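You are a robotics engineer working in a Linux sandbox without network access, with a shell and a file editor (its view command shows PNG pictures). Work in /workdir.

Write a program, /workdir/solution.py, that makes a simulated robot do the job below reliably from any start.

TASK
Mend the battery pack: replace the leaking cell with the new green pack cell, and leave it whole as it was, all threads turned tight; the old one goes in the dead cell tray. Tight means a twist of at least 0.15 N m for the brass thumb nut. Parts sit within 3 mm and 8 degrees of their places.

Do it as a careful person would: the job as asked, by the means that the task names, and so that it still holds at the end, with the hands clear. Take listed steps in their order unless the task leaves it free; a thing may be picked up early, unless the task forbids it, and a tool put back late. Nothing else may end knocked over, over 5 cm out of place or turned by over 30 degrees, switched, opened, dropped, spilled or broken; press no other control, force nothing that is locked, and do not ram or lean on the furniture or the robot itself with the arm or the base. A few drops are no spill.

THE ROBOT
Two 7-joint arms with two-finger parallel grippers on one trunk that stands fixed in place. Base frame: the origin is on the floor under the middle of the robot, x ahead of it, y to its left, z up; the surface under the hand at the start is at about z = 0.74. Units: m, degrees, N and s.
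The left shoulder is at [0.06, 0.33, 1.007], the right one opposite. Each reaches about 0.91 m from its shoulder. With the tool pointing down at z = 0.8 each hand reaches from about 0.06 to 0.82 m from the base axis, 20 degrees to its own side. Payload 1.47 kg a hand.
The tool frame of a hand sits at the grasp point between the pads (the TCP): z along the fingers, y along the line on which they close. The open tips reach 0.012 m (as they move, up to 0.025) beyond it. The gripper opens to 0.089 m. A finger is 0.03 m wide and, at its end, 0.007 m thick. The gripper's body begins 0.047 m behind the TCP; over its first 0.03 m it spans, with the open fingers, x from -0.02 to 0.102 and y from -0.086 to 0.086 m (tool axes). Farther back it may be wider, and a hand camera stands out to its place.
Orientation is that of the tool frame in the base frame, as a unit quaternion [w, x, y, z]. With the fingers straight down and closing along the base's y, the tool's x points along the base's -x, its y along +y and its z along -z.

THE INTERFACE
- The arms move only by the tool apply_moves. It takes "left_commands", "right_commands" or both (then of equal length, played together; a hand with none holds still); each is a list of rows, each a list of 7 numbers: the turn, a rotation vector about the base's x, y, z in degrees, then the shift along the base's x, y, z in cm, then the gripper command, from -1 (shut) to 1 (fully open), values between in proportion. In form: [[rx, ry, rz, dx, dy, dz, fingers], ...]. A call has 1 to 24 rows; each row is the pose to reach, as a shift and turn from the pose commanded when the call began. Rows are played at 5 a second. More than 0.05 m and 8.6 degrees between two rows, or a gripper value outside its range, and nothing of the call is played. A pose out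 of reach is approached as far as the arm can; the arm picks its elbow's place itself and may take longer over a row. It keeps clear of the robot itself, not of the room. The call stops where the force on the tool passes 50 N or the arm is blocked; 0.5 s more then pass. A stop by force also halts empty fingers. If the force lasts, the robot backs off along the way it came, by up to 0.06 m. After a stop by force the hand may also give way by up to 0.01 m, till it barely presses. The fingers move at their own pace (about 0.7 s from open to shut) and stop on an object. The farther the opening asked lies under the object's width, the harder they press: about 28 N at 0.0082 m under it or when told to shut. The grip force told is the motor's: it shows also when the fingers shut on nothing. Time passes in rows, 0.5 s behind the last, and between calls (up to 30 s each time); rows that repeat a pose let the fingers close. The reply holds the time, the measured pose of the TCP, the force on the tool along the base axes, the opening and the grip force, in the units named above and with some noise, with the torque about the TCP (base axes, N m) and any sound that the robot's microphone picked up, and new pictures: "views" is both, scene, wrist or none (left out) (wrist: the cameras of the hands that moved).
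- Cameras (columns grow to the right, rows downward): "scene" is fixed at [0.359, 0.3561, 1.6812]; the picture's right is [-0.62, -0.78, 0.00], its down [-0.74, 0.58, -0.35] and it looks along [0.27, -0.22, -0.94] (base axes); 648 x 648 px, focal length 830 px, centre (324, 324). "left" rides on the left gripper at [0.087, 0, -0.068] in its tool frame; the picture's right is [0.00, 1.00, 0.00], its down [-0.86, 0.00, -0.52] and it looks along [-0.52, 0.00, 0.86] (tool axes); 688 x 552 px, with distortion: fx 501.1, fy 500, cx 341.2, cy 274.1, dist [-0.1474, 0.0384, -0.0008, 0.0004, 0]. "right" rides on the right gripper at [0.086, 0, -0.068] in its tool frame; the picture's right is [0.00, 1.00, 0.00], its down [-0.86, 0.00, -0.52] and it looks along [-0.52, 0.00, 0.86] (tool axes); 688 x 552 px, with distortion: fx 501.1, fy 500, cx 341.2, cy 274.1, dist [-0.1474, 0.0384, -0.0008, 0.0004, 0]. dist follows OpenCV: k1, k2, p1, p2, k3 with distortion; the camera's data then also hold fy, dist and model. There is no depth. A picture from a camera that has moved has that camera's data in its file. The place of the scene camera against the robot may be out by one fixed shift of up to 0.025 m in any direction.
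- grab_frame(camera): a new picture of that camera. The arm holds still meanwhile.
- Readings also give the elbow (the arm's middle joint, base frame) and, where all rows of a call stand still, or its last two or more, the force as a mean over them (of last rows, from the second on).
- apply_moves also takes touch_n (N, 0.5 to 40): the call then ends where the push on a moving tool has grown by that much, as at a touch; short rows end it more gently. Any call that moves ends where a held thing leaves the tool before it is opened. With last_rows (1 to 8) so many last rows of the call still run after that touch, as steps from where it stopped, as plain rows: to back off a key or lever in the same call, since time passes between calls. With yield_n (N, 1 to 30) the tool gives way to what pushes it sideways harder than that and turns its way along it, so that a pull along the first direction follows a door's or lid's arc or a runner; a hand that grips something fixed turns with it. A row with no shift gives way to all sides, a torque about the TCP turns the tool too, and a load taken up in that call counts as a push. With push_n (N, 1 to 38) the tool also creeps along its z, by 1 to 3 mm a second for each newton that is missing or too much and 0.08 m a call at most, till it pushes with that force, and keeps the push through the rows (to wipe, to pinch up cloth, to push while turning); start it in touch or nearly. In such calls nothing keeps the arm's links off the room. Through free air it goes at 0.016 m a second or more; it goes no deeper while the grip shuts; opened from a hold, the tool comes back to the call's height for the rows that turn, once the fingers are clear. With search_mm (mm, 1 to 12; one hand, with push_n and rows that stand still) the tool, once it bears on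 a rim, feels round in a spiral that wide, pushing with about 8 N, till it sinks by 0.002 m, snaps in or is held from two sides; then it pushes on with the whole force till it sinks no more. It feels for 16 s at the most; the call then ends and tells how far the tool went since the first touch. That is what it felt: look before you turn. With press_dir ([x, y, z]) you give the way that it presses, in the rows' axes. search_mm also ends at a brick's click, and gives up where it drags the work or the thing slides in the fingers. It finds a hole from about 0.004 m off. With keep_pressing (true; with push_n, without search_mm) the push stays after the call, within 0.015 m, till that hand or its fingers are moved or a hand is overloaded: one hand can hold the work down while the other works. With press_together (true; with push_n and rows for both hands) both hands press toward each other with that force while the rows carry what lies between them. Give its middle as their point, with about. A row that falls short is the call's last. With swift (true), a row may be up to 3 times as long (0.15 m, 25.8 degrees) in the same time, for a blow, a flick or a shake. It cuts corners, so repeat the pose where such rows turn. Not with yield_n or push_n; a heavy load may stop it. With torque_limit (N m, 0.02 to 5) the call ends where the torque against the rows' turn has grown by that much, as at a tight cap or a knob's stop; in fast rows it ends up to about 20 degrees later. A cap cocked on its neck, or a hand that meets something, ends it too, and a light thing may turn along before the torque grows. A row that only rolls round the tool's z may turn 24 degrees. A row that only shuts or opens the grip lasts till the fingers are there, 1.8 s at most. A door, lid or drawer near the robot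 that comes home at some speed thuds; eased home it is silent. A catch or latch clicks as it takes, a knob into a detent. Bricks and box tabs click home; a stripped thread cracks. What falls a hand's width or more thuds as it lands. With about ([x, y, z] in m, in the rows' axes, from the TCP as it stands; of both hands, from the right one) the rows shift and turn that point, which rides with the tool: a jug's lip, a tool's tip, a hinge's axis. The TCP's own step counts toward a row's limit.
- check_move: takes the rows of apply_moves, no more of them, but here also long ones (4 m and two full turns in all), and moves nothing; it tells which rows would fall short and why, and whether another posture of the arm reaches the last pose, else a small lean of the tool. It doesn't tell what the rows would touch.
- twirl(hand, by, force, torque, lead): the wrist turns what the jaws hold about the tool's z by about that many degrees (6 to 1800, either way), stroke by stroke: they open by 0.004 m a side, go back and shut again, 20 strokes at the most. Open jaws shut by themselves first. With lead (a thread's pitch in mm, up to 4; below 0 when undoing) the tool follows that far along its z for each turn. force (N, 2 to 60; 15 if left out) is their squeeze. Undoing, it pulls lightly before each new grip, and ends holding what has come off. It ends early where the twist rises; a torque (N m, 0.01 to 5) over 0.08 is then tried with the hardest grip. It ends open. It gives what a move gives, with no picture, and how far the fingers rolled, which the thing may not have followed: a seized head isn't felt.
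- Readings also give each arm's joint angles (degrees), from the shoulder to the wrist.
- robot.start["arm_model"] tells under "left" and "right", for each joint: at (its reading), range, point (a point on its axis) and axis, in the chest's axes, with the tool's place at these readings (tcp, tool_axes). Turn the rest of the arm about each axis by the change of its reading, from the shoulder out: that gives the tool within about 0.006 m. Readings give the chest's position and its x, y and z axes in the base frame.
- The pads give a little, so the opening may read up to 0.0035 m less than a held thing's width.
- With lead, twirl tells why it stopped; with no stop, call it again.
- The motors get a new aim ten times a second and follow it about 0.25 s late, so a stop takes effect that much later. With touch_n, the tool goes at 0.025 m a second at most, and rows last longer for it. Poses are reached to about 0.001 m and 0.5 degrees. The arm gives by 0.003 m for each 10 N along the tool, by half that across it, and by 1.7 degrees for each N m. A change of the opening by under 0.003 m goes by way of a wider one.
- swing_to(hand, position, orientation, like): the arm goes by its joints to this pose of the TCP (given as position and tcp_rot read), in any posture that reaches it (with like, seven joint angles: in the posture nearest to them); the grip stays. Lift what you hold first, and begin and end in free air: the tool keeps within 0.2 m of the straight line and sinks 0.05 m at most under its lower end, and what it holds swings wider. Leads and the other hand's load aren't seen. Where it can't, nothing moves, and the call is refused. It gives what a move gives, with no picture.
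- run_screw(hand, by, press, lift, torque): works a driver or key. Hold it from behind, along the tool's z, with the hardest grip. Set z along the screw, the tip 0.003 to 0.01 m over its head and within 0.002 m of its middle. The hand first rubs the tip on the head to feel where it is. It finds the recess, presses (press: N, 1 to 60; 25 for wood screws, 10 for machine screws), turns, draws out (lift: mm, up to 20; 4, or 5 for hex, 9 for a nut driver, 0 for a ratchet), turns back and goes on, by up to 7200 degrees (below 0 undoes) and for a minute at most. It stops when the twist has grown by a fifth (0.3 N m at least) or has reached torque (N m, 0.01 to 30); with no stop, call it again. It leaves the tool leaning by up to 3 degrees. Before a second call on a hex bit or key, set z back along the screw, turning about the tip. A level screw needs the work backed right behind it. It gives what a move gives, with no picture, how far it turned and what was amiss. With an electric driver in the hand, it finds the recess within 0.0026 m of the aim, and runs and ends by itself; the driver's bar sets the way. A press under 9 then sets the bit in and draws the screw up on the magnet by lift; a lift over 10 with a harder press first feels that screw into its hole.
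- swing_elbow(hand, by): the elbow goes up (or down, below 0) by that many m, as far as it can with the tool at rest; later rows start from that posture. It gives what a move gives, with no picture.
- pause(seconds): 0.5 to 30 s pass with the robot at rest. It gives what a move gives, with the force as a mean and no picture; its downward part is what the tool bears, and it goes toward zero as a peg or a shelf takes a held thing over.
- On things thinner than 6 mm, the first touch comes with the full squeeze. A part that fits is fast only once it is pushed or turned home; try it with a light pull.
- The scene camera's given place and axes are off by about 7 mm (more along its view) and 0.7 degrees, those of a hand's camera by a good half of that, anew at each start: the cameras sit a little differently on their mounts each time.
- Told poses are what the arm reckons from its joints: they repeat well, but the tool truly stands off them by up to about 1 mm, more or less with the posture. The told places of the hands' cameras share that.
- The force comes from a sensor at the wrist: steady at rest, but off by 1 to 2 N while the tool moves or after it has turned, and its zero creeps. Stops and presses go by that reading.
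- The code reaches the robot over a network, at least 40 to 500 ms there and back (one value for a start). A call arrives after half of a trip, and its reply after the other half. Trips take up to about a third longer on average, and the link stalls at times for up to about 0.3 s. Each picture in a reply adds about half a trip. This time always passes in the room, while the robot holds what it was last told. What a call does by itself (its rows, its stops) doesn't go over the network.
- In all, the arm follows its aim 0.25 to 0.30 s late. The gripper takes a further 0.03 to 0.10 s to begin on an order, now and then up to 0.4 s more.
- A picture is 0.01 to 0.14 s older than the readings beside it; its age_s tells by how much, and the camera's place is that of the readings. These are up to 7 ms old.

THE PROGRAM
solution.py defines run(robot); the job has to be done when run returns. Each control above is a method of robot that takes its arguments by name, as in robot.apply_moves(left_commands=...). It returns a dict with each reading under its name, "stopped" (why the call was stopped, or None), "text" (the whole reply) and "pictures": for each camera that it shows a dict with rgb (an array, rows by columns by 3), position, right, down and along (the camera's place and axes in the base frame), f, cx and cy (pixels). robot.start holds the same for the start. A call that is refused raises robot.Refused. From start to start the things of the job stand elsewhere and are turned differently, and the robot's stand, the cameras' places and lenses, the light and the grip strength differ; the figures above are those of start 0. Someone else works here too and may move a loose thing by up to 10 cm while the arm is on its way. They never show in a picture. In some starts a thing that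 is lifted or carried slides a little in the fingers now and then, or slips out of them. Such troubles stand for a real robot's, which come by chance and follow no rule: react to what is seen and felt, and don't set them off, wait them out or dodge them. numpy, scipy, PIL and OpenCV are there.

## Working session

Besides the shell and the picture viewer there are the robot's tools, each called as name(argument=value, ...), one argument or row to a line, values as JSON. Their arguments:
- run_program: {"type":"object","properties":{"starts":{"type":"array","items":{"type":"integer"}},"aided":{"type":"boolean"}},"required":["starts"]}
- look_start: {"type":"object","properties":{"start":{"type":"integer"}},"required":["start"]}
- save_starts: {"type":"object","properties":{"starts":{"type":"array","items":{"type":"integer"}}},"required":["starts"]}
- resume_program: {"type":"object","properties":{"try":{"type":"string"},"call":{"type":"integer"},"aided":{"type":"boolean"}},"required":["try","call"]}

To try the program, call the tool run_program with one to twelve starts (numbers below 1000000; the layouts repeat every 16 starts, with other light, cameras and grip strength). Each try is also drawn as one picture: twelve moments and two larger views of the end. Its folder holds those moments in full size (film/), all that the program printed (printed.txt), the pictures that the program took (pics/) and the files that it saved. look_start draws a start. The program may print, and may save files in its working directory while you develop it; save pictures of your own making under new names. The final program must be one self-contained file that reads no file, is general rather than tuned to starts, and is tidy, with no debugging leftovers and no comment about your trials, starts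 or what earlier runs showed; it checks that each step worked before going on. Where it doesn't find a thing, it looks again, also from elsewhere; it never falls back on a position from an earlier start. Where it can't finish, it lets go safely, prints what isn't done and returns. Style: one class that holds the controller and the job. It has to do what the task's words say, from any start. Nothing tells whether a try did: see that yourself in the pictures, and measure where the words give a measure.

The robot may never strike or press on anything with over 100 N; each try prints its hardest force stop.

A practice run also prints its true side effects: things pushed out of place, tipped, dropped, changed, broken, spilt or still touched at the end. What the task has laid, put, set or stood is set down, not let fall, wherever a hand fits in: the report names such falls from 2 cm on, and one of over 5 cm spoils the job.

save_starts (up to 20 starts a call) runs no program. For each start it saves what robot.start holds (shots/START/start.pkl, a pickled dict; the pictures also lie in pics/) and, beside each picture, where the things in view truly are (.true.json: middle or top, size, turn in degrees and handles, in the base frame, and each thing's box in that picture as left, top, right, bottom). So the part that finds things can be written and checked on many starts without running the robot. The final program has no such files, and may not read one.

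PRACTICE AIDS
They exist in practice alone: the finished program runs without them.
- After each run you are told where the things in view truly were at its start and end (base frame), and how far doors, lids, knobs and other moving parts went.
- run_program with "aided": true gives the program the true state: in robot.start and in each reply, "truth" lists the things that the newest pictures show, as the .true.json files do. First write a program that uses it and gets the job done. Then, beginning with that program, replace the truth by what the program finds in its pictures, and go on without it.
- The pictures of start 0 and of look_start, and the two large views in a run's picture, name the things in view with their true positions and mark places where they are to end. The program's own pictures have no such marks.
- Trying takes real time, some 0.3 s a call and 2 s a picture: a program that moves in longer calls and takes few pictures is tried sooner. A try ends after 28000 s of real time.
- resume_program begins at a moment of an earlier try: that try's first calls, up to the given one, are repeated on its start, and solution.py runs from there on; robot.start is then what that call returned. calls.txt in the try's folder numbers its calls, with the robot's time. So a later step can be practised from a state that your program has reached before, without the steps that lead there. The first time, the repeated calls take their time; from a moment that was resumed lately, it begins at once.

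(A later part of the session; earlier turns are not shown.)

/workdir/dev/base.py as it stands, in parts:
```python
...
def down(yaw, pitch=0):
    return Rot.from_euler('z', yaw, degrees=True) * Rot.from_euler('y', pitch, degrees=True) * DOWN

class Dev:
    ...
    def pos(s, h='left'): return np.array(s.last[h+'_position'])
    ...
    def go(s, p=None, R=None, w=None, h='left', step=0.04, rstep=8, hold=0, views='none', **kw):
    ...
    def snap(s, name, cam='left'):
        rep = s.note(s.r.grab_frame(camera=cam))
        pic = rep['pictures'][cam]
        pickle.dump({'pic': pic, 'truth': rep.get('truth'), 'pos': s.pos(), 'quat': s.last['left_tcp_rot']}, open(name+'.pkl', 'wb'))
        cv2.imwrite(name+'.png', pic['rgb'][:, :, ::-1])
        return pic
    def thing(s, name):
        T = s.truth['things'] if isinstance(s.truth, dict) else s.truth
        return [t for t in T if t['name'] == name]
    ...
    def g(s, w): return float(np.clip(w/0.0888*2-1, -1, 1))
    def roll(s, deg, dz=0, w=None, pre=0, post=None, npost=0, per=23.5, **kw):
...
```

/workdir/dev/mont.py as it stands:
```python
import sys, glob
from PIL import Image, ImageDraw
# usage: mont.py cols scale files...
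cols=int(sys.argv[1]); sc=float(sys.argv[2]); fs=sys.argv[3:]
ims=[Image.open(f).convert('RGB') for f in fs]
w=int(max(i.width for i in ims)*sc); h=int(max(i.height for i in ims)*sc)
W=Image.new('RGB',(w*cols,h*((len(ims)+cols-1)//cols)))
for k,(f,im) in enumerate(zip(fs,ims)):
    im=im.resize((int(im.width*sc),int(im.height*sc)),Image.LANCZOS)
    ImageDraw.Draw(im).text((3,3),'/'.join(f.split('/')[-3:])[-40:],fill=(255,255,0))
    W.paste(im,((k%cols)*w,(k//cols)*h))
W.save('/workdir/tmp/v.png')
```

```bash
cd /workdir; cut -c1-170 runs/012_start0/printed.txt | head -24
```

```text
rtouch t 503.6 p [0.4836, 0.1427, 0.7707] F [-0.1, -0.2, 0.4] T [0.03, -0.03, 0.0] w 0.0 gf 22.5 stop stopped in row 17 (right hand): the force on the tool change
rpress t 505.4 p [0.484, 0.143, 0.7702] F [-10.3, -13.5, 30.6] T [0.06, 0.25, 0.14] w 0.0 gf 22.5 stop 
cell touch t 513.2 p [0.5345, 0.1951, 0.7825] F [-0.7, -1.0, 1.9] T [-0.01, 0.01, -0.01] w 0.0224 gf 0.2 stop stopped in row 19 (left hand): the force on the tool changed
grip t 515.5 p [0.5346, 0.1953, 0.7837] F [-1.6, -0.5, 0.1] T [0.01, 0.06, -0.02] w 0.0184 gf 28.3 stop 
cell 0 [0.5346, 0.1953, 0.7837] [-1.7, -0.4, 0.1] []
cell 1 [0.5346, 0.1953, 0.7837] [-2.5, -0.1, 0.1] []
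cell 2 [0.5346, 0.1953, 0.7837] [-2.1, -0.1, -3.2] []
cell 3 [0.5344, 0.1954, 0.784] [-2.4, 0.1, -5.2] []
cell 4 [0.5347, 0.1952, 0.786] [-1.5, 1.6, -8.3] []
cell 5 [0.5348, 0.1952, 0.7866] [-2.6, 1.0, -8.7] []
cell 6 [0.5345, 0.1952, 0.7877] [-0.9, -0.5, -8.3] []
SOUND ['heard: pop'] ['heard']
cell 7 [0.5347, 0.1954, 0.7898] [-5.3, 0.5, -2.4] ['heard: pop']
  mean  [0.02, -0.34, -0.42] [0.5347 0.1957 0.8515]
set t 537.1 p [0.6556, 0.3953, 0.7752] F [-0.1, 0.1, -0.1] T [-0.01, -0.03, 0.01] w 0.0184 gf 27.5 stop stopped in row 9 (left hand): the force on the tool changed 
    battery pack base [0.535, 0.195, 0.776] [0.154, 0.128, 0.072] -104.0 0 [0.74, 0.812]
    green pack cell [0.503, 0.203, 0.761] [0.065, 0.018, 0.018] -104.0 0 [0.752, 0.77]
    green pack cell [0.57, 0.024, 0.749] [0.065, 0.018, 0.018] -68.0 0 [0.74, 0.758]
    green pack cell [0.567, 0.187, 0.761] [0.065, 0.018, 0.018] -104.0 0 [0.752, 0.771]
    cell clamp bar [0.52, 0.33, 0.745] [0.01, 0.113, 0.01] -104.0 0 [0.74, 0.75]
    leaking cell [0.654, 0.395, 0.753] [0.065, 0.018, 0.018] -90.0 14 [0.742, 0.764]
    dead cell tray [0.656, 0.395, 0.744] [0.112, 0.078] 90.0 None None
    dead cell tray [0.656, 0.395, 0.752] [0.12, 0.085, 0.025] -90.0 0 [0.74, 0.765]
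    spare cell holder [0.666, 0.27, 0.749] [0.09, 0.05, 0.019] -90.0 0 [0.74, 0.759]
```

```bash
cd /workdir; python3 dev/mont.py 2 1 runs/012_start0/{ne1,ne3,cell_up,r0}.png
```

```text
(no output)
```

View /workdir/tmp/v.png

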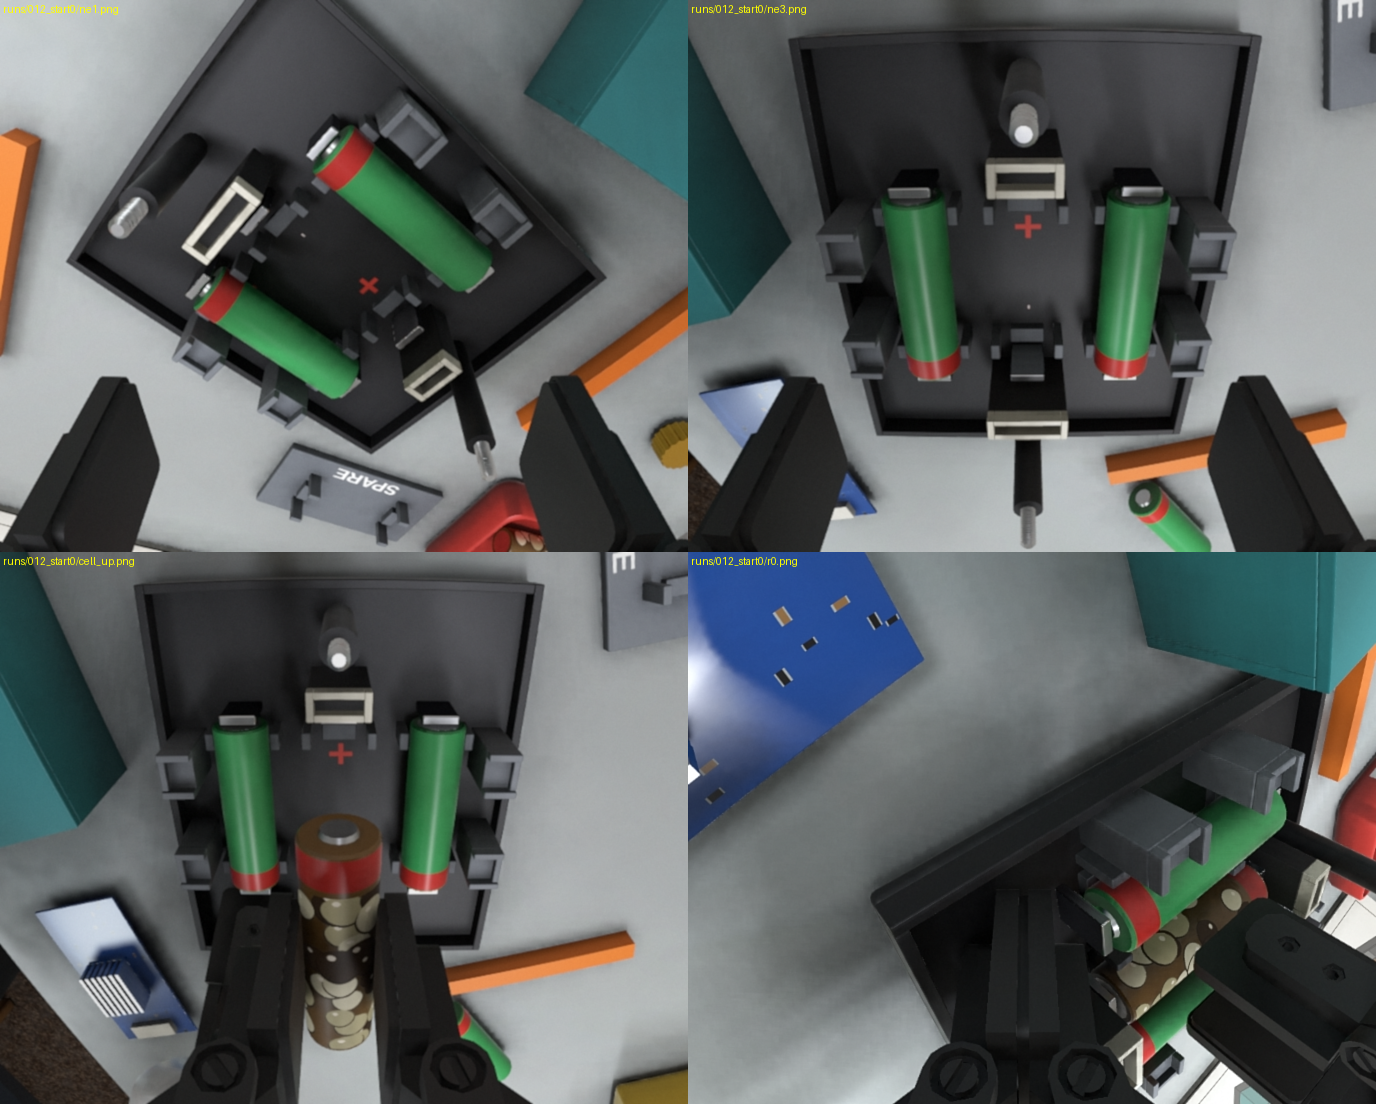

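```bash
cd /workdir; cat > dev/vis.py <<'EOF'
import numpy as np, cv2, pickle
from scipy.optimize import least_squares
from scipy.spatial.transform import Rotation as Rot
from types import SimpleNamespace as NS

def load(f):
    d = pickle.load(open(f if f.endswith('.pkl') else f+'.pkl','rb')); p = d['pic']
    R = Rot.from_matrix(np.array([p['right'],p['down'],p['along']]).T).as_matrix()
    q = d['quat']
    T = np.eye(4); T[:3,:3]=Rot.from_quat([q[1],q[2],q[3],q[0]]).as_matrix(); T[:3,3]=d['pos']
    C = np.eye(4); C[:3,:3]=R; C[:3,3]=p['position']
    return NS(rgb=p['rgb'].astype(np.float32), told=C, tool=T, f=np.array([p['f'],p.get('fy',p['f'])]), c=np.array([p['cx'],p['cy']]), dist=np.array(p.get('dist',np.zeros(5))), truth=d.get('truth'), name=f)
def pose(t, rv=(0,0,0)):
    M=np.eye(4); M[:3,:3]=Rot.from_rotvec(rv).as_matrix(); M[:3,3]=t; return M
def flat(x,y,z,yaw): return pose([x,y,z],[0,0,np.radians(yaw)])
def app(M,P): return np.asarray(P)@M[:3,:3].T+M[:3,3]
def proj(v, cam, P):
    q=(np.asarray(P)-cam[:3,3])@cam[:3,:3]; z=np.maximum(q[...,2],1e-3); x,y=q[...,0]/z,q[...,1]/z
    r2=np.minimum(x*x+y*y,1.5); k1,k2,p1,p2,k3=v.dist; s=1+r2*(k1+r2*(k2+r2*k3))
    return np.stack([x*s+2*p1*x*y+p2*(r2+2*x*x), y*s+p1*(r2+2*y*y)+2*p2*x*y],-1)*v.f+v.c
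def ray(v, cam, px):
    K=np.array([[v.f[0],0,v.c[0]],[0,v.f[1],v.c[1]],[0,0,1]])
    n=cv2.undistortPoints(np.array(px,float).reshape(-1,1,2),K,v.dist).reshape(-1,2)
    return np.c_[n,np.ones(len(n))]@cam[:3,:3].T
def box(x0,x1,y0,y1,z0,z1): return np.array([[x,y,z] for x in (x0,x1) for y in (y0,y1) for z in sorted({z0,z1})])
def rodx(x0,x1,y,z,r,n=32):
    a=np.arange(n)*2*np.pi/n
    return np.concatenate([np.c_[np.full(n,x),y+r*np.cos(a),z+r*np.sin(a)] for x in (x0,x1)])
def rodz(x,y,z0,z1,r,n=32):
    a=np.arange(n)*2*np.pi/n
    return np.concatenate([np.c_[x+r*np.cos(a),y+r*np.sin(a),np.full(n,z)] for z in sorted({z0,z1})])
FEAT={'dark':(-1/3,-1/3,-1/3),'light':(1/3,1/3,1/3),'teal':(-1,.5,.5),'orange':(1,0,-1),'blue':(-1,0,1),'green':(-.5,1,-.5),'brass':(.5,.5,-1),'red':(1,-.5,-.5)}
def samples(v,cam,V,sp=5):
    q=(V-cam[:3,3])@cam[:3,:3]; xy=q[:,:2]/np.maximum(q[:,2:],1e-3)*v.f
    a=cv2.convexHull(xy.astype(np.float32),returnPoints=False).ravel(); b=np.roll(a,-1)
    I,J,T=[],[],[]
    for i,j in zip(a,b):
        L=np.linalg.norm(xy[i]-xy[j]); n=min(60,max(1,int(L/sp)))
        t=(np.arange(n)+.5)/n
        if L>20: t=(3+t*(L-6))/L
        I+= [i]*n; J+=[j]*n; T+=list(t)
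    return np.array(I),np.array(J),np.array(T)[:,None]
def measure(v,cam,V,feat,k,thr=5):
    I,J,T=samples(v,cam,V)
    P=V[I]*(1-T)+V[J]*T; px=proj(v,cam,P); t=proj(v,cam,P+(V[J]-V[I])*1e-3)-px
    t/=np.linalg.norm(t,axis=1,keepdims=True)+1e-12; n=np.c_[t[:,1],-t[:,0]]
    o=np.arange(-k-1,k+2); g=(px[:,None]+n[:,None]*o[None,:,None]).astype(np.float32)
    img=cv2.GaussianBlur(v.rgb@np.array(FEAT[feat],np.float32),(0,0),0.8)
    pr=cv2.remap(img,g[...,0],g[...,1],cv2.INTER_LINEAR,borderMode=cv2.BORDER_REPLICATE)
    d=(pr[:,:-2]-pr[:,2:])/2; j=np.argmax(d[:,1:-1],1)+1; r=np.arange(len(d))
    a,b,c=d[r,j-1],d[r,j],d[r,j+1]
    off=j-k+np.clip(0.5*(a-c)/np.minimum(a-2*b+c,-1e-6),-1,1)
    H,W=img.shape
    ok=(b>thr)&(b>=a)&(b>=c)&(px[:,0]>3)&(px[:,0]<W-4)&(px[:,1]>3)&(px[:,1]<H-4)
    return I[ok],J[ok],T[ok],n[ok],(px+n*off[:,None])[ok]
def fit(scene,p0,sig,ks=(14,8,4,3,3)):
    """scene(p)-> list of (view,cam,V,feat)"""
    names=list(p0); x0=np.array([p0[n] for n in names],float); s=np.array([sig.get(n,0) for n in names],float); free=s>0
    u=np.zeros(free.sum())
    def par(u):
        x=x0.copy(); x[free]+=u*s[free]; return NS(**dict(zip(names,x)))
    for k in ks:
        M=[measure(v,cam,V,f,k) for v,cam,V,f in scene(par(u))]
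        def res(u,split=False):
            out=[((proj(v,cam,V[I]*(1-T)+V[J]*T)-q)*n).sum(1) for (v,cam,V,f),(I,J,T,n,q) in zip(scene(par(u)),M)]
            return out if split else np.concatenate(out+[u*0.3])
        u=least_squares(res,u,loss='cauchy',f_scale=max(0.5,k/6),max_nfev=12,diff_step=None).x
    r=np.concatenate(res(u,True)); print('n',len(r),'med',np.median(abs(r)).round(2),'in1',(abs(r)<1).mean().round(2))
    return par(u),res(u,True)
def draw(items,out,scale=2,crop=None):
    v=items[0][0]; im=cv2.resize(v.rgb.astype(np.uint8),None,fx=scale,fy=scale,interpolation=cv2.INTER_CUBIC)
    for v,cam,V,f in items:
        I,J,T=samples(v,cam,V,4)
        for p in proj(v,cam,V[I]*(1-T)+V[J]*T):
            if abs(p).max()<3000: cv2.circle(im,tuple(np.round((p+.5)*scale-.5).astype(int)),1,(255,0,255),-1)
    if crop: im=im[crop[1]*scale:crop[3]*scale,crop[0]*scale:crop[2]*scale]
    if out: cv2.imwrite(out,im[:,:,::-1])
    return im
EOF
cat > dev/geo1.py <<'EOF'
import sys; sys.path.insert(0,'/workdir/dev')
from vis import *
R='/workdir/runs/'
A=[load(R+'007_start0/'+n) for n in ('in0','in1','in2')]
B=[load(R+'010_start0/'+n) for n in ('nb0','nb1','nb2')]
C=[load(R+'011_start0/'+n) for n in ('nc0','nc1','nc2','nc3')]+[load(R+'012_start0/'+n) for n in ('ne0','ne1','ne2','ne3')]
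D=[load(R+'002_start0/a5')]
E=[load(R+'007_start0/cover')]
def cam(v,p): return v.told@pose([p.mx,p.my,p.mz],[p.ra,p.rb,p.rc])
def scene(p):
    out=[]
    for vs,M in ((A+B,flat(p.x0,p.y0,0.74,p.a0)),(C,flat(p.x1,p.y1,0.74,p.a1))):
        for v in vs:
            out.append((v,cam(v,p),app(M,box(-p.hx,p.hx,-p.hy,p.hy,0.0,p.rim)),'dark'))
    for v in E: out.append((v,cam(v,p),app(flat(p.x0,p.y0,0.74,p.a0),box(-.077,.077,-.064,.064,0.016,0.062)),'teal'))
    for v in D: out.append((v,cam(v,p),app(flat(p.x2,p.y2,0.74,p.a2),box(-.077,.077,-.064,.064,0.016,0.062)),'teal'))
    return out
if __name__=='__main__':
    p0=dict(mx=0,my=0,mz=0,ra=0,rb=0,rc=0,x0=.535,y0=.194,a0=-105,x1=.535,y1=.195,a1=-104.3,x2=.539,y2=.198,a2=-110,hx=.077,hy=.064,rim=0.016)
    sig=dict(mx=.004,my=.004,mz=.004,ra=.01,rb=.01,rc=.01,x0=.003,y0=.003,a0=2,x1=.003,y1=.003,a1=2,x2=.003,y2=.003,a2=2)
    p,r=fit(scene,p0,sig,(20,14,8,4,3)); print({k:round(float(v),5) for k,v in vars(p).items()}); print([np.median(abs(x)).round(2) for x in r])
    p,r=fit(scene,vars(p),dict(sig,hx=.002,hy=.002,rim=.003),(3,3)); print({k:round(float(v),5) for k,v in vars(p).items()}); print([np.median(abs(x)).round(2) for x in r])
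    pickle.dump(vars(p),open('/workdir/tmp/geo1.pkl','wb'))
    S=scene(p)
    cv2.imwrite('/workdir/tmp/v.png',np.hstack([draw([S[8]],None,1),draw([S[-1]],None,1)])[:,:,::-1])
EOF
time python3 dev/geo1.py
```

```text
n 2867 med 0.42 in1 0.72
{'mx': 0.00481, 'my': -0.00136, 'mz': -0.00143, 'ra': 0.00361, 'rb': -0.02204, 'rc': 0.03385, 'x0': 0.53592, 'y0': 0.19526, 'a0': -107.24461, 'x1': 0.53578, 'y1': 0.19607, 'a1': -106.4083, 'x2': 0.53888, 'y2': 0.19897, 'a2': -112.33992, 'hx': 0.077, 'hy': 0.064, 'rim': 0.016}
[np.float64(0.33), np.float64(0.39), np.float64(0.34), np.float64(0.11), np.float64(0.37), np.float64(0.35), np.float64(1.38), np.float64(0.29), np.float64(0.32), np.float64(0.21), np.float64(1.27), np.float64(1.13), np.float64(0.84), np.float64(1.23), np.float64(2.22), np.float64(0.11)]
n 2817 med 0.37 in1 0.73
{'mx': 0.00521, 'my': -0.00124, 'mz': -0.00145, 'ra': 0.00382, 'rb': -0.02427, 'rc': 0.03655, 'x0': 0.53591, 'y0': 0.19529, 'a0': -107.44739, 'x1': 0.53576, 'y1': 0.19606, 'a1': -106.61614, 'x2': 0.53894, 'y2': 0.199, 'a2': -112.52871, 'hx': 0.07692, 'hy': 0.06399, 'rim': 0.01619}
[np.float64(0.35), np.float64(0.3), np.float64(0.43), np.float64(0.14), np.float64(0.29), np.float64(0.29), np.float64(1.42), np.float64(0.27), np.float64(0.27), np.float64(0.21), np.float64(1.27), np.float64(1.13), np.float64(0.74), np.float64(1.25), np.float64(1.77), np.float64(0.15)]
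real	0m3.444s
user	0m4.613s
sys	0m0.400s
```

```bash
cd /workdir; cat > dev/geo2.py <<'EOF'
import sys; sys.path.insert(0,'/workdir/dev')
from geo1 import *
A2=A+[load(R+'010_start0/b0')]
E2=[load(R+'007_start0/cover1')]
C2=[C[i] for i in (1,2,3,4,5,6,7)]
def camv(v,p):
    k=v.name.split('/')[-1]
    return pose([getattr(p,k+'x'),getattr(p,k+'y'),getattr(p,k+'z')])@cam(v,p)
def scene(p):
    out=[]
    for vs,M in ((A2+B,flat(p.x0,p.y0,0.74,p.a0)),(C2,flat(p.x1,p.y1,0.74,p.a1))):
        for v in vs:
            c=camv(v,p); add=lambda V,f: out.append((v,c,app(M,V),f))
            add(box(-.077,.077,-.064,.064,0.0,.016),'dark')
            if v not in A2:
                add(box(p.sx-p.shx,p.sx+p.shx,-p.sa,p.sa,p.sz,p.sz),'light')
                add(box(-p.sx-p.shx,-p.sx+p.shx,-p.sb,p.sb,p.sz,p.sz),'light')
            if v in C2:
                for s in (1,-1): add(rodx(p.c0,p.c1,s*p.cy,p.cz,p.cr),'green')
            else:
                for s in (1,-1): add(box(s*p.bx-.005,s*p.bx+.005,-p.bl,p.bl,p.bz,p.bz+.01),'orange')
            if v in A2:
                add(box(-p.px,p.px,-p.py,p.py,p.pz-.0016,p.pz),'blue')
                add(box(-p.kx,p.kx,-p.ky,p.ky,p.kz,p.kz),'light')
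                add(box(p.w0,p.w1,-p.wy,p.wy,p.wz,p.wz),'light')
    return out
NS.__eq__=lambda a,b:a is b if False else None
EOF
sed -i '$d' dev/geo2.py; sed -i 's/if v not in A2/if not any(v is a for a in A2)/; s/if v in C2/if any(v is a for a in C2)/; s/if v in A2/if any(v is a for a in A2)/' dev/geo2.py; cat >> dev/geo2.py <<'EOF'
if __name__=='__main__':
    p0=dict(mx=0,my=0,mz=0,ra=0,rb=0,rc=0,x0=.535,y0=.194,a0=-104.8,x1=.535,y1=.195,a1=-104,
      sx=.043,shx=.004,sa=.013,sb=.010,sz=.041,c0=-.0325,c1=.023,cy=.033,cz=.021,cr=.009,bx=.019,bl=.0565,bz=.031,px=.049,py=.022,pz=.044,kx=.014,ky=.011,kz=.057,w0=.035,w1=.045,wy=.011,wz=.048)
    sig=dict(mx=.004,my=.004,mz=.004,ra=.01,rb=.01,rc=.01,x0=.003,y0=.003,a0=.02,x1=.003,y1=.003,a1=2)
    for v in A2+B+C2:
        for a in 'xyz': p0[v.name.split('/')[-1]+a]=0
    p,r=fit(scene,p0,sig,(20,12,8))
    for v in A2+B+C2:
        for a in 'xyz': sig[v.name.split('/')[-1]+a]=0.0002
    for k in 'sx shx sa sb sz c0 c1 cy cz cr bx bl bz px py pz kx ky kz w0 w1 wy wz'.split(): sig[k]=.002
    p,r=fit(scene,vars(p),sig,(10,6,4,3)); print({k:round(float(v),4) for k,v in vars(p).items()})
    pickle.dump(vars(p),open('/workdir/tmp/geo2.pkl','wb'))
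    S=scene(p)
    cv2.imwrite('/workdir/tmp/v.png',np.hstack([draw([s for s in S if s[0] is v],None,2,(130,50,530,450)) for v in (A2[0],C2[2])])[:,:,::-1])
EOF
time python3 dev/geo2.py
```

```text
n 6667 med 0.78 in1 0.62
n 6397 med 0.21 in1 0.94
{'mx': 0.0002, 'my': -0.0015, 'mz': -0.0016, 'ra': 0.0036, 'rb': 0.0038, 'rc': -0.0007, 'x0': 0.5359, 'y0': 0.1952, 'a0': -104.8197, 'x1': 0.5358, 'y1': 0.196, 'a1': -103.9394, 'sx': 0.0443, 'shx': 0.0045, 'sa': 0.0137, 'sb': 0.0096, 'sz': 0.0411, 'c0': -0.0323, 'c1': 0.0226, 'cy': 0.0332, 'cz': 0.0212, 'cr': 0.0092, 'bx': 0.0192, 'bl': 0.0566, 'bz': 0.0306, 'px': 0.0491, 'py': 0.022, 'pz': 0.044, 'kx': 0.0142, 'ky': 0.0112, 'kz': 0.0567, 'w0': 0.0354, 'w1': 0.0454, 'wy': 0.0121, 'wz': 0.0476, 'in0x': 0.0, 'in0y': -0.0002, 'in0z': 0.0001, 'in1x': -0.0, 'in1y': 0.0, 'in1z': -0.0003, 'in2x': -0.0001, 'in2y': 0.0002, 'in2z': 0.0001, 'b0x': 0.0001, 'b0y': 0.0002, 'b0z': 0.0002, 'nb0x': -0.0, 'nb0y': -0.0, 'nb0z': -0.0, 'nb1x': 0.0001, 'nb1y': -0.0002, 'nb1z': -0.0, 'nb2x': -0.0002, 'nb2y': -0.0, 'nb2z': 0.0002, 'nc1x': 0.0001, 'nc1y': 0.0001, 'nc1z': 0.0002, 'nc2x': 0.0002, 'nc2y': 0.0001, 'nc2z': 0.0001, 'nc3x': 0.0003, 'nc3y': 0.0002, 'nc3z': -0.0, 'ne0x': -0.0003, 'ne0y': -0.0, 'ne0z': -0.0009, 'ne1x': -0.0002, 'ne1y': 0.0, 'ne1z': -0.0009, 'ne2x': -0.0001, 'ne2y': -0.0003, 'ne2z': -0.0004, 'ne3x': -0.0, 'ne3y': -0.0003, 'ne3z': -0.0009}
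real	0m23.369s
user	0m30.272s
sys	0m0.334s
```

View /workdir/tmp/v.png

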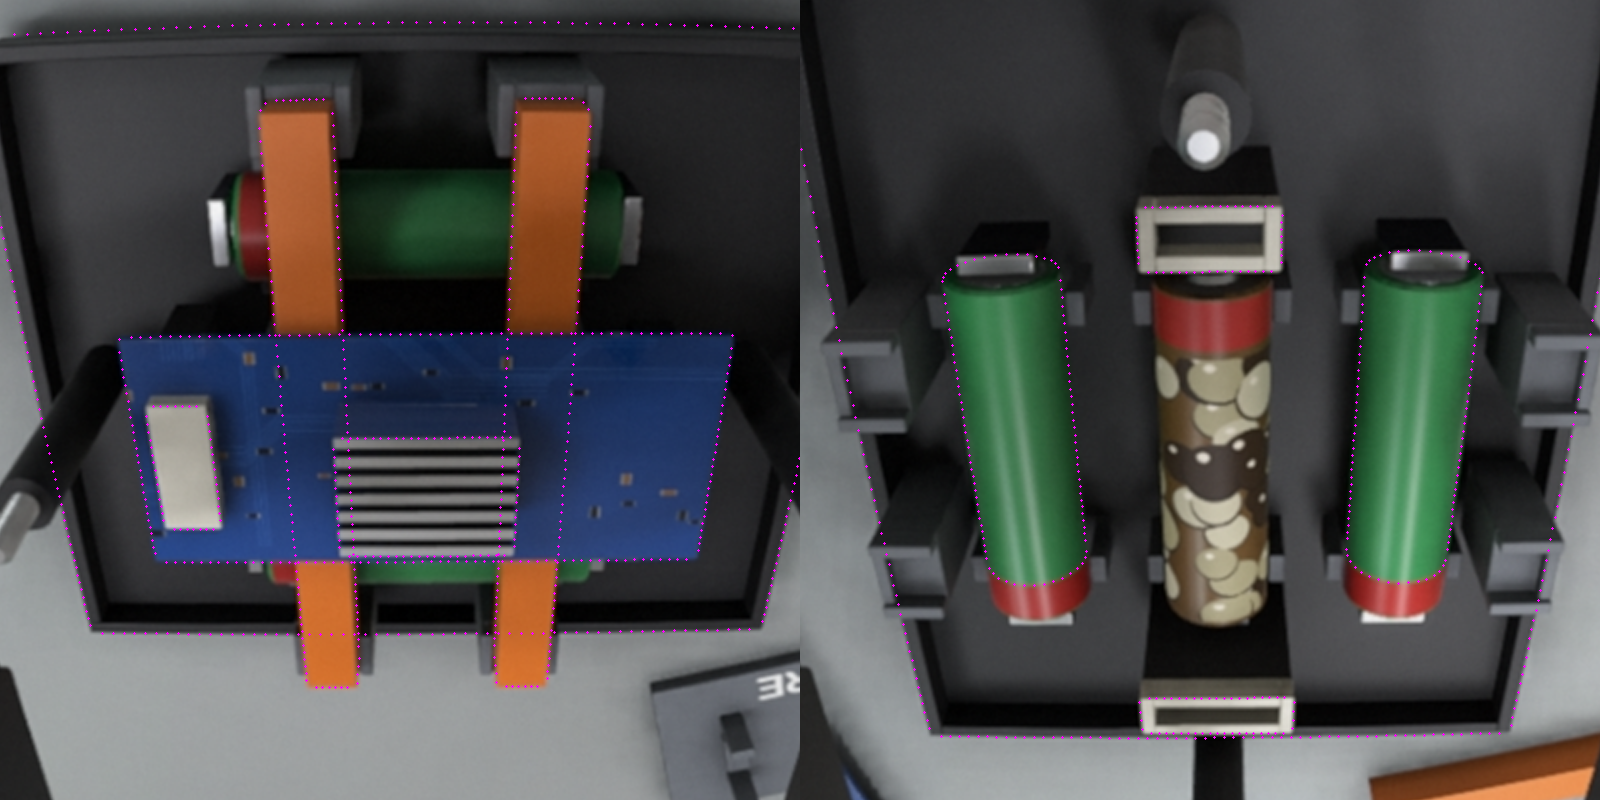

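```bash
cd /workdir; cat dev/base.py > solution.py; cat >> solution.py <<'EOF'

def run(robot):
    d = Dev(robot)
    truth0 = robot.start['truth']
    d.go([0.33,-0.36,1.08], h='right')
    y0 = min(d.pos()[1], 0.38)
    for i,(x,y) in enumerate([(0.44,y0),(0.62,0.30),(0.62,0.06),(0.44,0.06)]):
        d.go([x,y,1.08], down(0,18), hold=1); d.snap(f'sv{i}')
        print(d.pos(), d.last['left_joint angles'], d.last['left_elbow'])
    d.snap('sc','scene')
    b = d.thing('battery pack cover')[0]; c=b['centre']
    for i,y in enumerate([0,-90,-180]):
        p = np.array([c[0],c[1],0.92])+down(y).apply([0.01,0,0])
        d.go(p, down(y), hold=1); d.snap(f'cal{i}')
        print(d.pos(), d.last['left_joint angles'], d.last['left_elbow'])
    p = d.pos()
    try:
        rep = robot.apply_moves(left_commands=[[0,0,20*k,0,0,1.0*k,1] for k in range(1,6)])
        print('fast ok', rep['time_s']-d.last['time_s'])
    except robot.Refused as e: print('refused', e)
EOF
```

```text
(no output)
```

run_program(
  starts=[1,2,3,4],
  aided=true,
)

```text
start 1: the program ran to its end; ended at 20 s after 17 calls; force stops 0; side effects: none; picture: runs/013_start1/film.png
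truly, at the start (base frame, m): battery pack base middle [0.553, 0.197, 0.776], turned -121.0 degrees; battery pack cover middle [0.553, 0.197, 0.789], turned -121.0 degrees; green pack cell middle [0.554, 0.044, 0.749], turned -82.0 degrees; brass thumb nut middle [0.586, 0.252, 0.809], turned -121.0 degrees; brass thumb nut middle [0.52, 0.142, 0.809], turned -121.0 degrees; dead cell tray top [0.706, 0.395, 0.744], turned 90.0 degrees; yellow banana lead middle [0.508, -0.12, 0.742]; yellow rig plug middle [0.619, -0.094, 0.745], turned 90.0 degrees; battery box switch middle [0.736, -0.119, 0.827], turned to -12.0 degrees (shut -12.0, open 12.0); yellow rig plug middle [0.619, -0.146, 0.745], turned 90.0 degrees; black banana lead middle [0.516, -0.23, 0.742]; black rig plug middle [0.627, -0.204, 0.745], turned 90.0 degrees; dead cell tray middle [0.706, 0.395, 0.752], turned -90.0 degrees; spare cell holder middle [0.716, 0.27, 0.749], turned -90.0 degrees
truly, at the end (base frame, m): battery pack base middle [0.553, 0.197, 0.776], turned -121.0 degrees; battery pack cover middle [0.553, 0.197, 0.789], turned -121.0 degrees; green pack cell middle [0.554, 0.044, 0.749], turned -82.0 degrees; brass thumb nut middle [0.586, 0.252, 0.809], turned -121.0 degrees; brass thumb nut middle [0.52, 0.142, 0.809], turned -121.0 degrees; dead cell tray top [0.706, 0.395, 0.744], turned 90.0 degrees; spare cell holder middle [0.716, 0.27, 0.749], turned -90.0 degrees; dead cell tray middle [0.706, 0.395, 0.752], turned -90.0 degrees; yellow rig plug middle [0.619, -0.094, 0.745], turned 90.0 degrees; battery pack leaflet middle [0.92, 0.223, 0.873], turned -105.0 degrees; yellow banana lead middle [0.508, -0.12, 0.742]; battery box switch middle [0.736, -0.119, 0.827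], turned to -12.0 degrees (shut -12.0, open 12.0); yellow rig plug middle [0.619, -0.146, 0.745], turned 90.0 degrees; battery box middle [0.766, -0.12, 0.782], turned -90.0 degrees; black banana lead middle [0.516, -0.23, 0.742]; black rig plug middle [0.627, -0.204, 0.745], turned 90.0 degrees
truly, parts that move: battery box switch turns from -12 (shut) to 12 (open) degrees: -12 at the start, -12 to -12 on the way, -12 at the end
[0.4402 0.338  1.0794] [-54.2, -5.3, 50.4, 100.2, 2.7, 101.3, 175.7] [0.0971, 0.3109, 1.3021]
[0.6131 0.2997 1.0803] [-167.6, -53.4, 127.9, 20.9, 40.8, 130.0, 173.2] [0.3181, 0.316, 1.1559]
[0.6113 0.2591 1.0793] [-163.1, -54.7, 119.1, 20.5, 49.8, 131.1, 176.5] [0.316, 0.3, 1.1551]
[0.4395 0.0604 1.0799] [-95.5, -56.8, 73.4, 77.6, 57.1, 128.3, 175.5] [0.1329, 0.0989, 1.1802]
[0.5435 0.1976 0.9202] [-97.0, -71.0, 78.4, 108.5, 68.2, 94.6, 151.6] [0.144, 0.0651, 1.1121]
[0.5529 0.2067 0.9199] [-97.7, -60.5, 84.9, 107.9, 60.7, 85.9, 64.1] [0.146, 0.086, 1.155]
[0.5632 0.1974 0.9202] [-98.6, -47.4, 94.3, 106.7, 49.7, 75.5, -18.3] [0.1442, 0.122, 1.203]
refused row 1 steps farther than a row can; nothing moved

start 2: the program ran to its end; ended at 20 s after 17 calls; force stops 0; side effects: none; picture: runs/013_start2/film.png
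truly, at the start (base frame, m): battery pack base middle [0.459, 0.239, 0.776], turned -100.0 degrees; battery pack cover middle [0.459, 0.239, 0.789], turned -100.0 degrees; green pack cell middle [0.581, 0.16, 0.749], turned -85.0 degrees; brass thumb nut middle [0.471, 0.302, 0.809], turned -100.0 degrees; brass thumb nut middle [0.448, 0.176, 0.809], turned -100.0 degrees; dead cell tray top [0.606, 0.445, 0.744], turned 90.0 degrees; yellow banana lead middle [0.408, -0.07, 0.742]; yellow rig plug middle [0.519, -0.044, 0.745], turned 90.0 degrees; battery box switch middle [0.636, -0.069, 0.827], turned to -12.0 degrees (shut -12.0, open 12.0); yellow rig plug middle [0.519, -0.096, 0.745], turned 90.0 degrees; black banana lead middle [0.416, -0.18, 0.742]; black rig plug middle [0.527, -0.154, 0.745], turned 90.0 degrees; battery box middle [0.666, -0.07, 0.782], turned -90.0 degrees; black rig plug middle [0.527, -0.206, 0.745], turned 90.0 degrees; dead cell tray middle [0.606, 0.445, 0.752], turned -90.0 degrees; ammeter middle [0.666, -0.202, 0.802], turned -90.0 degrees
truly, at the end (base frame, m): battery pack base middle [0.459, 0.239, 0.776], turned -100.0 degrees; battery pack cover middle [0.459, 0.239, 0.789], turned -100.0 degrees; green pack cell middle [0.581, 0.16, 0.749], turned -85.0 degrees; brass thumb nut middle [0.471, 0.302, 0.809], turned -100.0 degrees; brass thumb nut middle [0.448, 0.176, 0.809], turned -100.0 degrees; dead cell tray top [0.606, 0.445, 0.744], turned 90.0 degrees; spare cell holder middle [0.616, 0.32, 0.749], turned -90.0 degrees; dead cell tray middle [0.606, 0.445, 0.752], turned -90.0 degrees; yellow rig plug middle [0.519, -0.044, 0.745], turned 90.0 degrees; battery pack leaflet middle [0.81, 0.28, 0.873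], turned -87.0 degrees; yellow banana lead middle [0.408, -0.07, 0.742]; battery box switch middle [0.636, -0.069, 0.827], turned to -12.0 degrees (shut -12.0, open 12.0); yellow rig plug middle [0.519, -0.096, 0.745], turned 90.0 degrees; battery box middle [0.666, -0.07, 0.782], turned -90.0 degrees; black banana lead middle [0.416, -0.18, 0.742]; red rig plug middle [0.523, -0.265, 0.745], turned 90.0 degrees
truly, parts that move: battery box switch turns from -12 (shut) to 12 (open) degrees: -12 at the start, -12 to -12 on the way, -12 at the end
[0.4401 0.3802 1.0798] [-68.5, -6.0, 58.9, 99.9, 1.8, 101.0, 169.7] [0.101, 0.31, 1.301]
[0.6114 0.3029 1.0797] [-166.3, -55.4, 113.1, 20.8, 53.3, 132.4, 170.7] [0.3172, 0.3171, 1.156]
[0.6111 0.2792 1.0785] [-162.8, -54.5, 115.1, 23.6, 51.1, 131.1, 172.4] [0.3141, 0.301, 1.159]
[0.439  0.0596 1.0802] [-95.4, -56.8, 73.2, 77.7, 57.5, 128.5, 175.3] [0.133, 0.0989, 1.1802]
[0.4491 0.24   0.9195] [-82.7, -73.9, 69.7, 129.7, 64.4, 94.5, 143.6] [0.0741, 0.05, 1.1059]
[0.4598 0.2482 0.9206] [-80.0, -58.2, 73.5, 129.2, 55.3, 81.8, 58.8] [0.0679, 0.0839, 1.174]
[0.4682 0.2389 0.9201] [-73.8, -38.6, 76.4, 129.3, 41.0, 67.8, -19.3] [0.0609, 0.1491, 1.244]
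refused row 1 steps farther than a row can; nothing moved

start 3: the program ran to its end; ended at 20 s after 17 calls; force stops 0; side effects: none; picture: runs/013_start3/film.png
truly, at the start (base frame, m): battery pack base middle [0.666, 0.07, 0.776], turned -42.0 degrees; battery pack cover middle [0.666, 0.07, 0.789], turned -42.0 degrees; green pack cell middle [0.56, 0.21, 0.749], turned -159.0 degrees; brass thumb nut middle [0.618, 0.113, 0.809], turned -42.0 degrees; brass thumb nut middle [0.714, 0.028, 0.809], turned -42.0 degrees; dead cell tray top [0.656, 0.395, 0.744], turned 90.0 degrees; yellow banana lead middle [0.458, -0.12, 0.742]; yellow rig plug middle [0.569, -0.094, 0.745], turned 90.0 degrees; yellow rig plug middle [0.569, -0.146, 0.745], turned 90.0 degrees; black banana lead middle [0.466, -0.23, 0.742]; battery box switch middle [0.686, -0.119, 0.827], turned to -12.0 degrees (shut -12.0, open 12.0); black rig plug middle [0.577, -0.204, 0.745], turned 90.0 degrees; black rig plug middle [0.577, -0.256, 0.745], turned 90.0 degrees; battery box middle [0.716, -0.12, 0.782], turned -90.0 degrees; red rig plug middle [0.573, -0.315, 0.745], turned 90.0 degrees; ammeter middle [0.716, -0.252, 0.802], turned -90.0 degrees
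truly, at the end (base frame, m): battery pack base middle [0.666, 0.07, 0.776], turned -42.0 degrees; battery pack cover middle [0.666, 0.07, 0.789], turned -42.0 degrees; green pack cell middle [0.56, 0.21, 0.749], turned -159.0 degrees; brass thumb nut middle [0.618, 0.113, 0.809], turned -42.0 degrees; brass thumb nut middle [0.714, 0.028, 0.809], turned -42.0 degrees; dead cell tray top [0.656, 0.395, 0.744], turned 90.0 degrees; battery box switch middle [0.686, -0.119, 0.827], turned to -12.0 degrees (shut -12.0, open 12.0); battery box middle [0.716, -0.12, 0.782], turned -90.0 degrees; yellow rig plug middle [0.569, -0.094, 0.745], turned 90.0 degrees; spare cell holder middle [0.666, 0.27, 0.749], turned -90.0 degrees; battery pack leaflet middle [0.92, 0.184, 0.873], turned -91.0 degrees; yellow rig plug middle [0.569, -0.146, 0.745], turned 90.0 degrees; yellow banana lead middle [0.458, -0.12, 0.742]; black rig plug middle [0.577, -0.204, 0.745], turned 90.0 degrees; ammeter middle [0.716, -0.252, 0.802], turned -90.0 degrees; dead cell tray middle [0.656, 0.395, 0.752], turned -90.0 degrees
truly, parts that move: battery box switch turns from -12 (shut) to 12 (open) degrees: -12 at the start, -12 to -12 on the way, -12 at the end
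[0.4397 0.3395 1.0801] [-68.1, -7.9, 62.3, 100.2, 4.9, 101.5, 173.1] [0.0969, 0.2978, 1.301]
[0.6124 0.3012 1.0801] [-165.5, -52.5, 125.5, 24.5, 41.1, 129.1, 171.7] [0.314, 0.309, 1.1609]
[0.6116 0.2677 1.079 ] [-164.4, -53.6, 126.3, 21.3, 43.3, 130.0, 176.5] [0.3159, 0.3021, 1.1558]
[0.4399 0.0598 1.0802] [-95.5, -56.6, 73.4, 77.7, 57.4, 128.3, 175.3] [0.133, 0.0998, 1.181]
[0.6559 0.0707 0.9195] [-118.7, -71.9, 89.7, 64.9, 73.8, 98.1, 175.0] [0.24, 0.1111, 1.0981]
[0.6664 0.0793 0.9205] [-120.9, -69.3, 94.2, 63.3, 69.8, 95.3, 85.8] [0.2461, 0.12, 1.107]
[0.676  0.0697 0.9198] [-125.2, -67.5, 100.4, 56.7, 65.7, 94.2, -0.6] [0.2601, 0.1359, 1.111]
refused row 1 steps farther than a row can; nothing moved

start 4: the program ran to its end; ended at 23 s after 17 calls; force stops 0; side effects: none; picture: runs/013_start4/film.png
truly, at the start (base frame, m): battery pack base middle [0.437, 0.313, 0.776], turned -91.0 degrees; battery pack cover middle [0.437, 0.313, 0.789], turned -91.0 degrees; green pack cell middle [0.613, 0.268, 0.749], turned 105.0 degrees; brass thumb nut middle [0.439, 0.377, 0.809], turned -91.0 degrees; brass thumb nut middle [0.436, 0.249, 0.809], turned -91.0 degrees; dead cell tray top [0.606, 0.495, 0.744], turned 90.0 degrees; yellow banana lead middle [0.408, -0.02, 0.742]; yellow rig plug middle [0.519, 0.006, 0.745], turned 90.0 degrees; battery box switch middle [0.636, -0.019, 0.827], turned to -12.0 degrees (shut -12.0, open 12.0); yellow rig plug middle [0.519, -0.046, 0.745], turned 90.0 degrees; black banana lead middle [0.416, -0.13, 0.742]; black rig plug middle [0.527, -0.104, 0.745], turned 90.0 degrees; dead cell tray middle [0.606, 0.495, 0.752], turned -90.0 degrees; black rig plug middle [0.527, -0.156, 0.745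], turned 90.0 degrees; spare cell holder middle [0.616, 0.37, 0.749], turned -90.0 degrees; battery box middle [0.666, -0.02, 0.782], turned -90.0 degrees
truly, at the end (base frame, m): battery pack base middle [0.437, 0.313, 0.776], turned -91.0 degrees; battery pack cover middle [0.437, 0.313, 0.789], turned -91.0 degrees; green pack cell middle [0.613, 0.268, 0.749], turned 105.0 degrees; brass thumb nut middle [0.439, 0.377, 0.809], turned -91.0 degrees; brass thumb nut middle [0.436, 0.249, 0.809], turned -91.0 degrees; dead cell tray top [0.606, 0.495, 0.744], turned 90.0 degrees; spare cell holder middle [0.616, 0.37, 0.749], turned -90.0 degrees; dead cell tray middle [0.606, 0.495, 0.752], turned -90.0 degrees; yellow rig plug middle [0.519, 0.006, 0.745], turned 90.0 degrees; yellow banana lead middle [0.408, -0.02, 0.742]; battery pack leaflet middle [0.836, 0.289, 0.873], turned -91.0 degrees; battery box switch middle [0.636, -0.019, 0.827], turned to -12.0 degrees (shut -12.0, open 12.0); yellow rig plug middle [0.519, -0.046, 0.745], turned 90.0 degrees; red rig plug middle [0.523, -0.215, 0.745], turned 90.0 degrees; black banana lead middle [0.416, -0.13, 0.742]; battery box middle [0.666, -0.02, 0.782], turned -90.0 degrees
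truly, parts that move: battery box switch turns from -12 (shut) to 12 (open) degrees: -12 at the start, -12 to -12 on the way, -12 at the end
[0.4398 0.3796 1.0792] [-37.4, -3.7, 30.1, 100.2, -0.6, 100.7, 172.4] [0.0969, 0.3251, 1.3021]
[0.6122 0.3033 1.0805] [10.1, 49.4, -31.4, 25.1, 23.4, 126.4, 176.1] [0.312, 0.313, 1.164]
[0.6114 0.2696 1.0798] [15.1, 54.3, -56.7, 20.2, 46.5, 130.9, 176.4] [0.317, 0.3059, 1.1551]
[0.4402 0.0601 1.0795] [84.2, 57.1, -107.0, 77.6, 57.9, 128.7, 175.3] [0.1339, 0.099, 1.179]
[0.427  0.3131 0.9205] [93.4, 71.2, -112.9, 135.6, 60.4, 91.7, 133.5] [0.0918, 0.057, 1.1208]
[0.4367 0.3231 0.9199] [98.4, 53.7, -111.1, 136.0, 50.8, 77.2, 49.9] [0.0761, 0.0999, 1.1961]
[0.4473 0.3124 0.9198] [108.5, 35.0, -113.0, 136.1, 36.0, 64.3, -26.2] [0.0581, 0.1711, 1.259]
refused row 1 steps farther than a row can; nothing moved
```

```bash
cd /workdir; ls runs; ls -l --time-style=full-iso runs/*_start[1-4]/sv0.png runs/*_start[1-4]/cal2.png
```

```text
002_start0
003_start0
004_start0
005_start0
006_start0
007_start0
008_start0
009_start0
010_start0
011_start0
012_start0
013_start1
013_start2
013_start3
013_start4
-rw-r--r-- 1 agent agent 412185 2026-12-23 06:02:24.397204170 +0000 runs/013_start1/cal2.png
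-rw-r--r-- 1 agent agent 466616 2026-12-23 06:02:02.061205173 +0000 runs/013_start1/sv0.png
-rw-r--r-- 1 agent agent 459113 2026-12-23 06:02:25.177204135 +0000 runs/013_start2/cal2.png
-rw-r--r-- 1 agent agent 499233 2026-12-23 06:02:02.289205163 +0000 runs/013_start2/sv0.png
-rw-r--r-- 1 agent agent 426851 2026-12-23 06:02:24.045204186 +0000 runs/013_start3/cal2.png
-rw-r--r-- 1 agent agent 431057 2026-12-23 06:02:01.341205205 +0000 runs/013_start3/sv0.png
-rw-r--r-- 1 agent agent 465538 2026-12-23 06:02:26.385204081 +0000 runs/013_start4/cal2.png
-rw-r--r-- 1 agent agent 481187 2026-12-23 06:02:01.809205184 +0000 runs/013_start4/sv0.png
```

```bash
cd /workdir; python3 dev/mont.py 4 0.55 runs/013_start{1,4}/{sv0,sv1,sv3,sc}.png runs/013_start{2,3}/{sv0,sv3,cal0,cal2}.png
```

```text
(no output)
```

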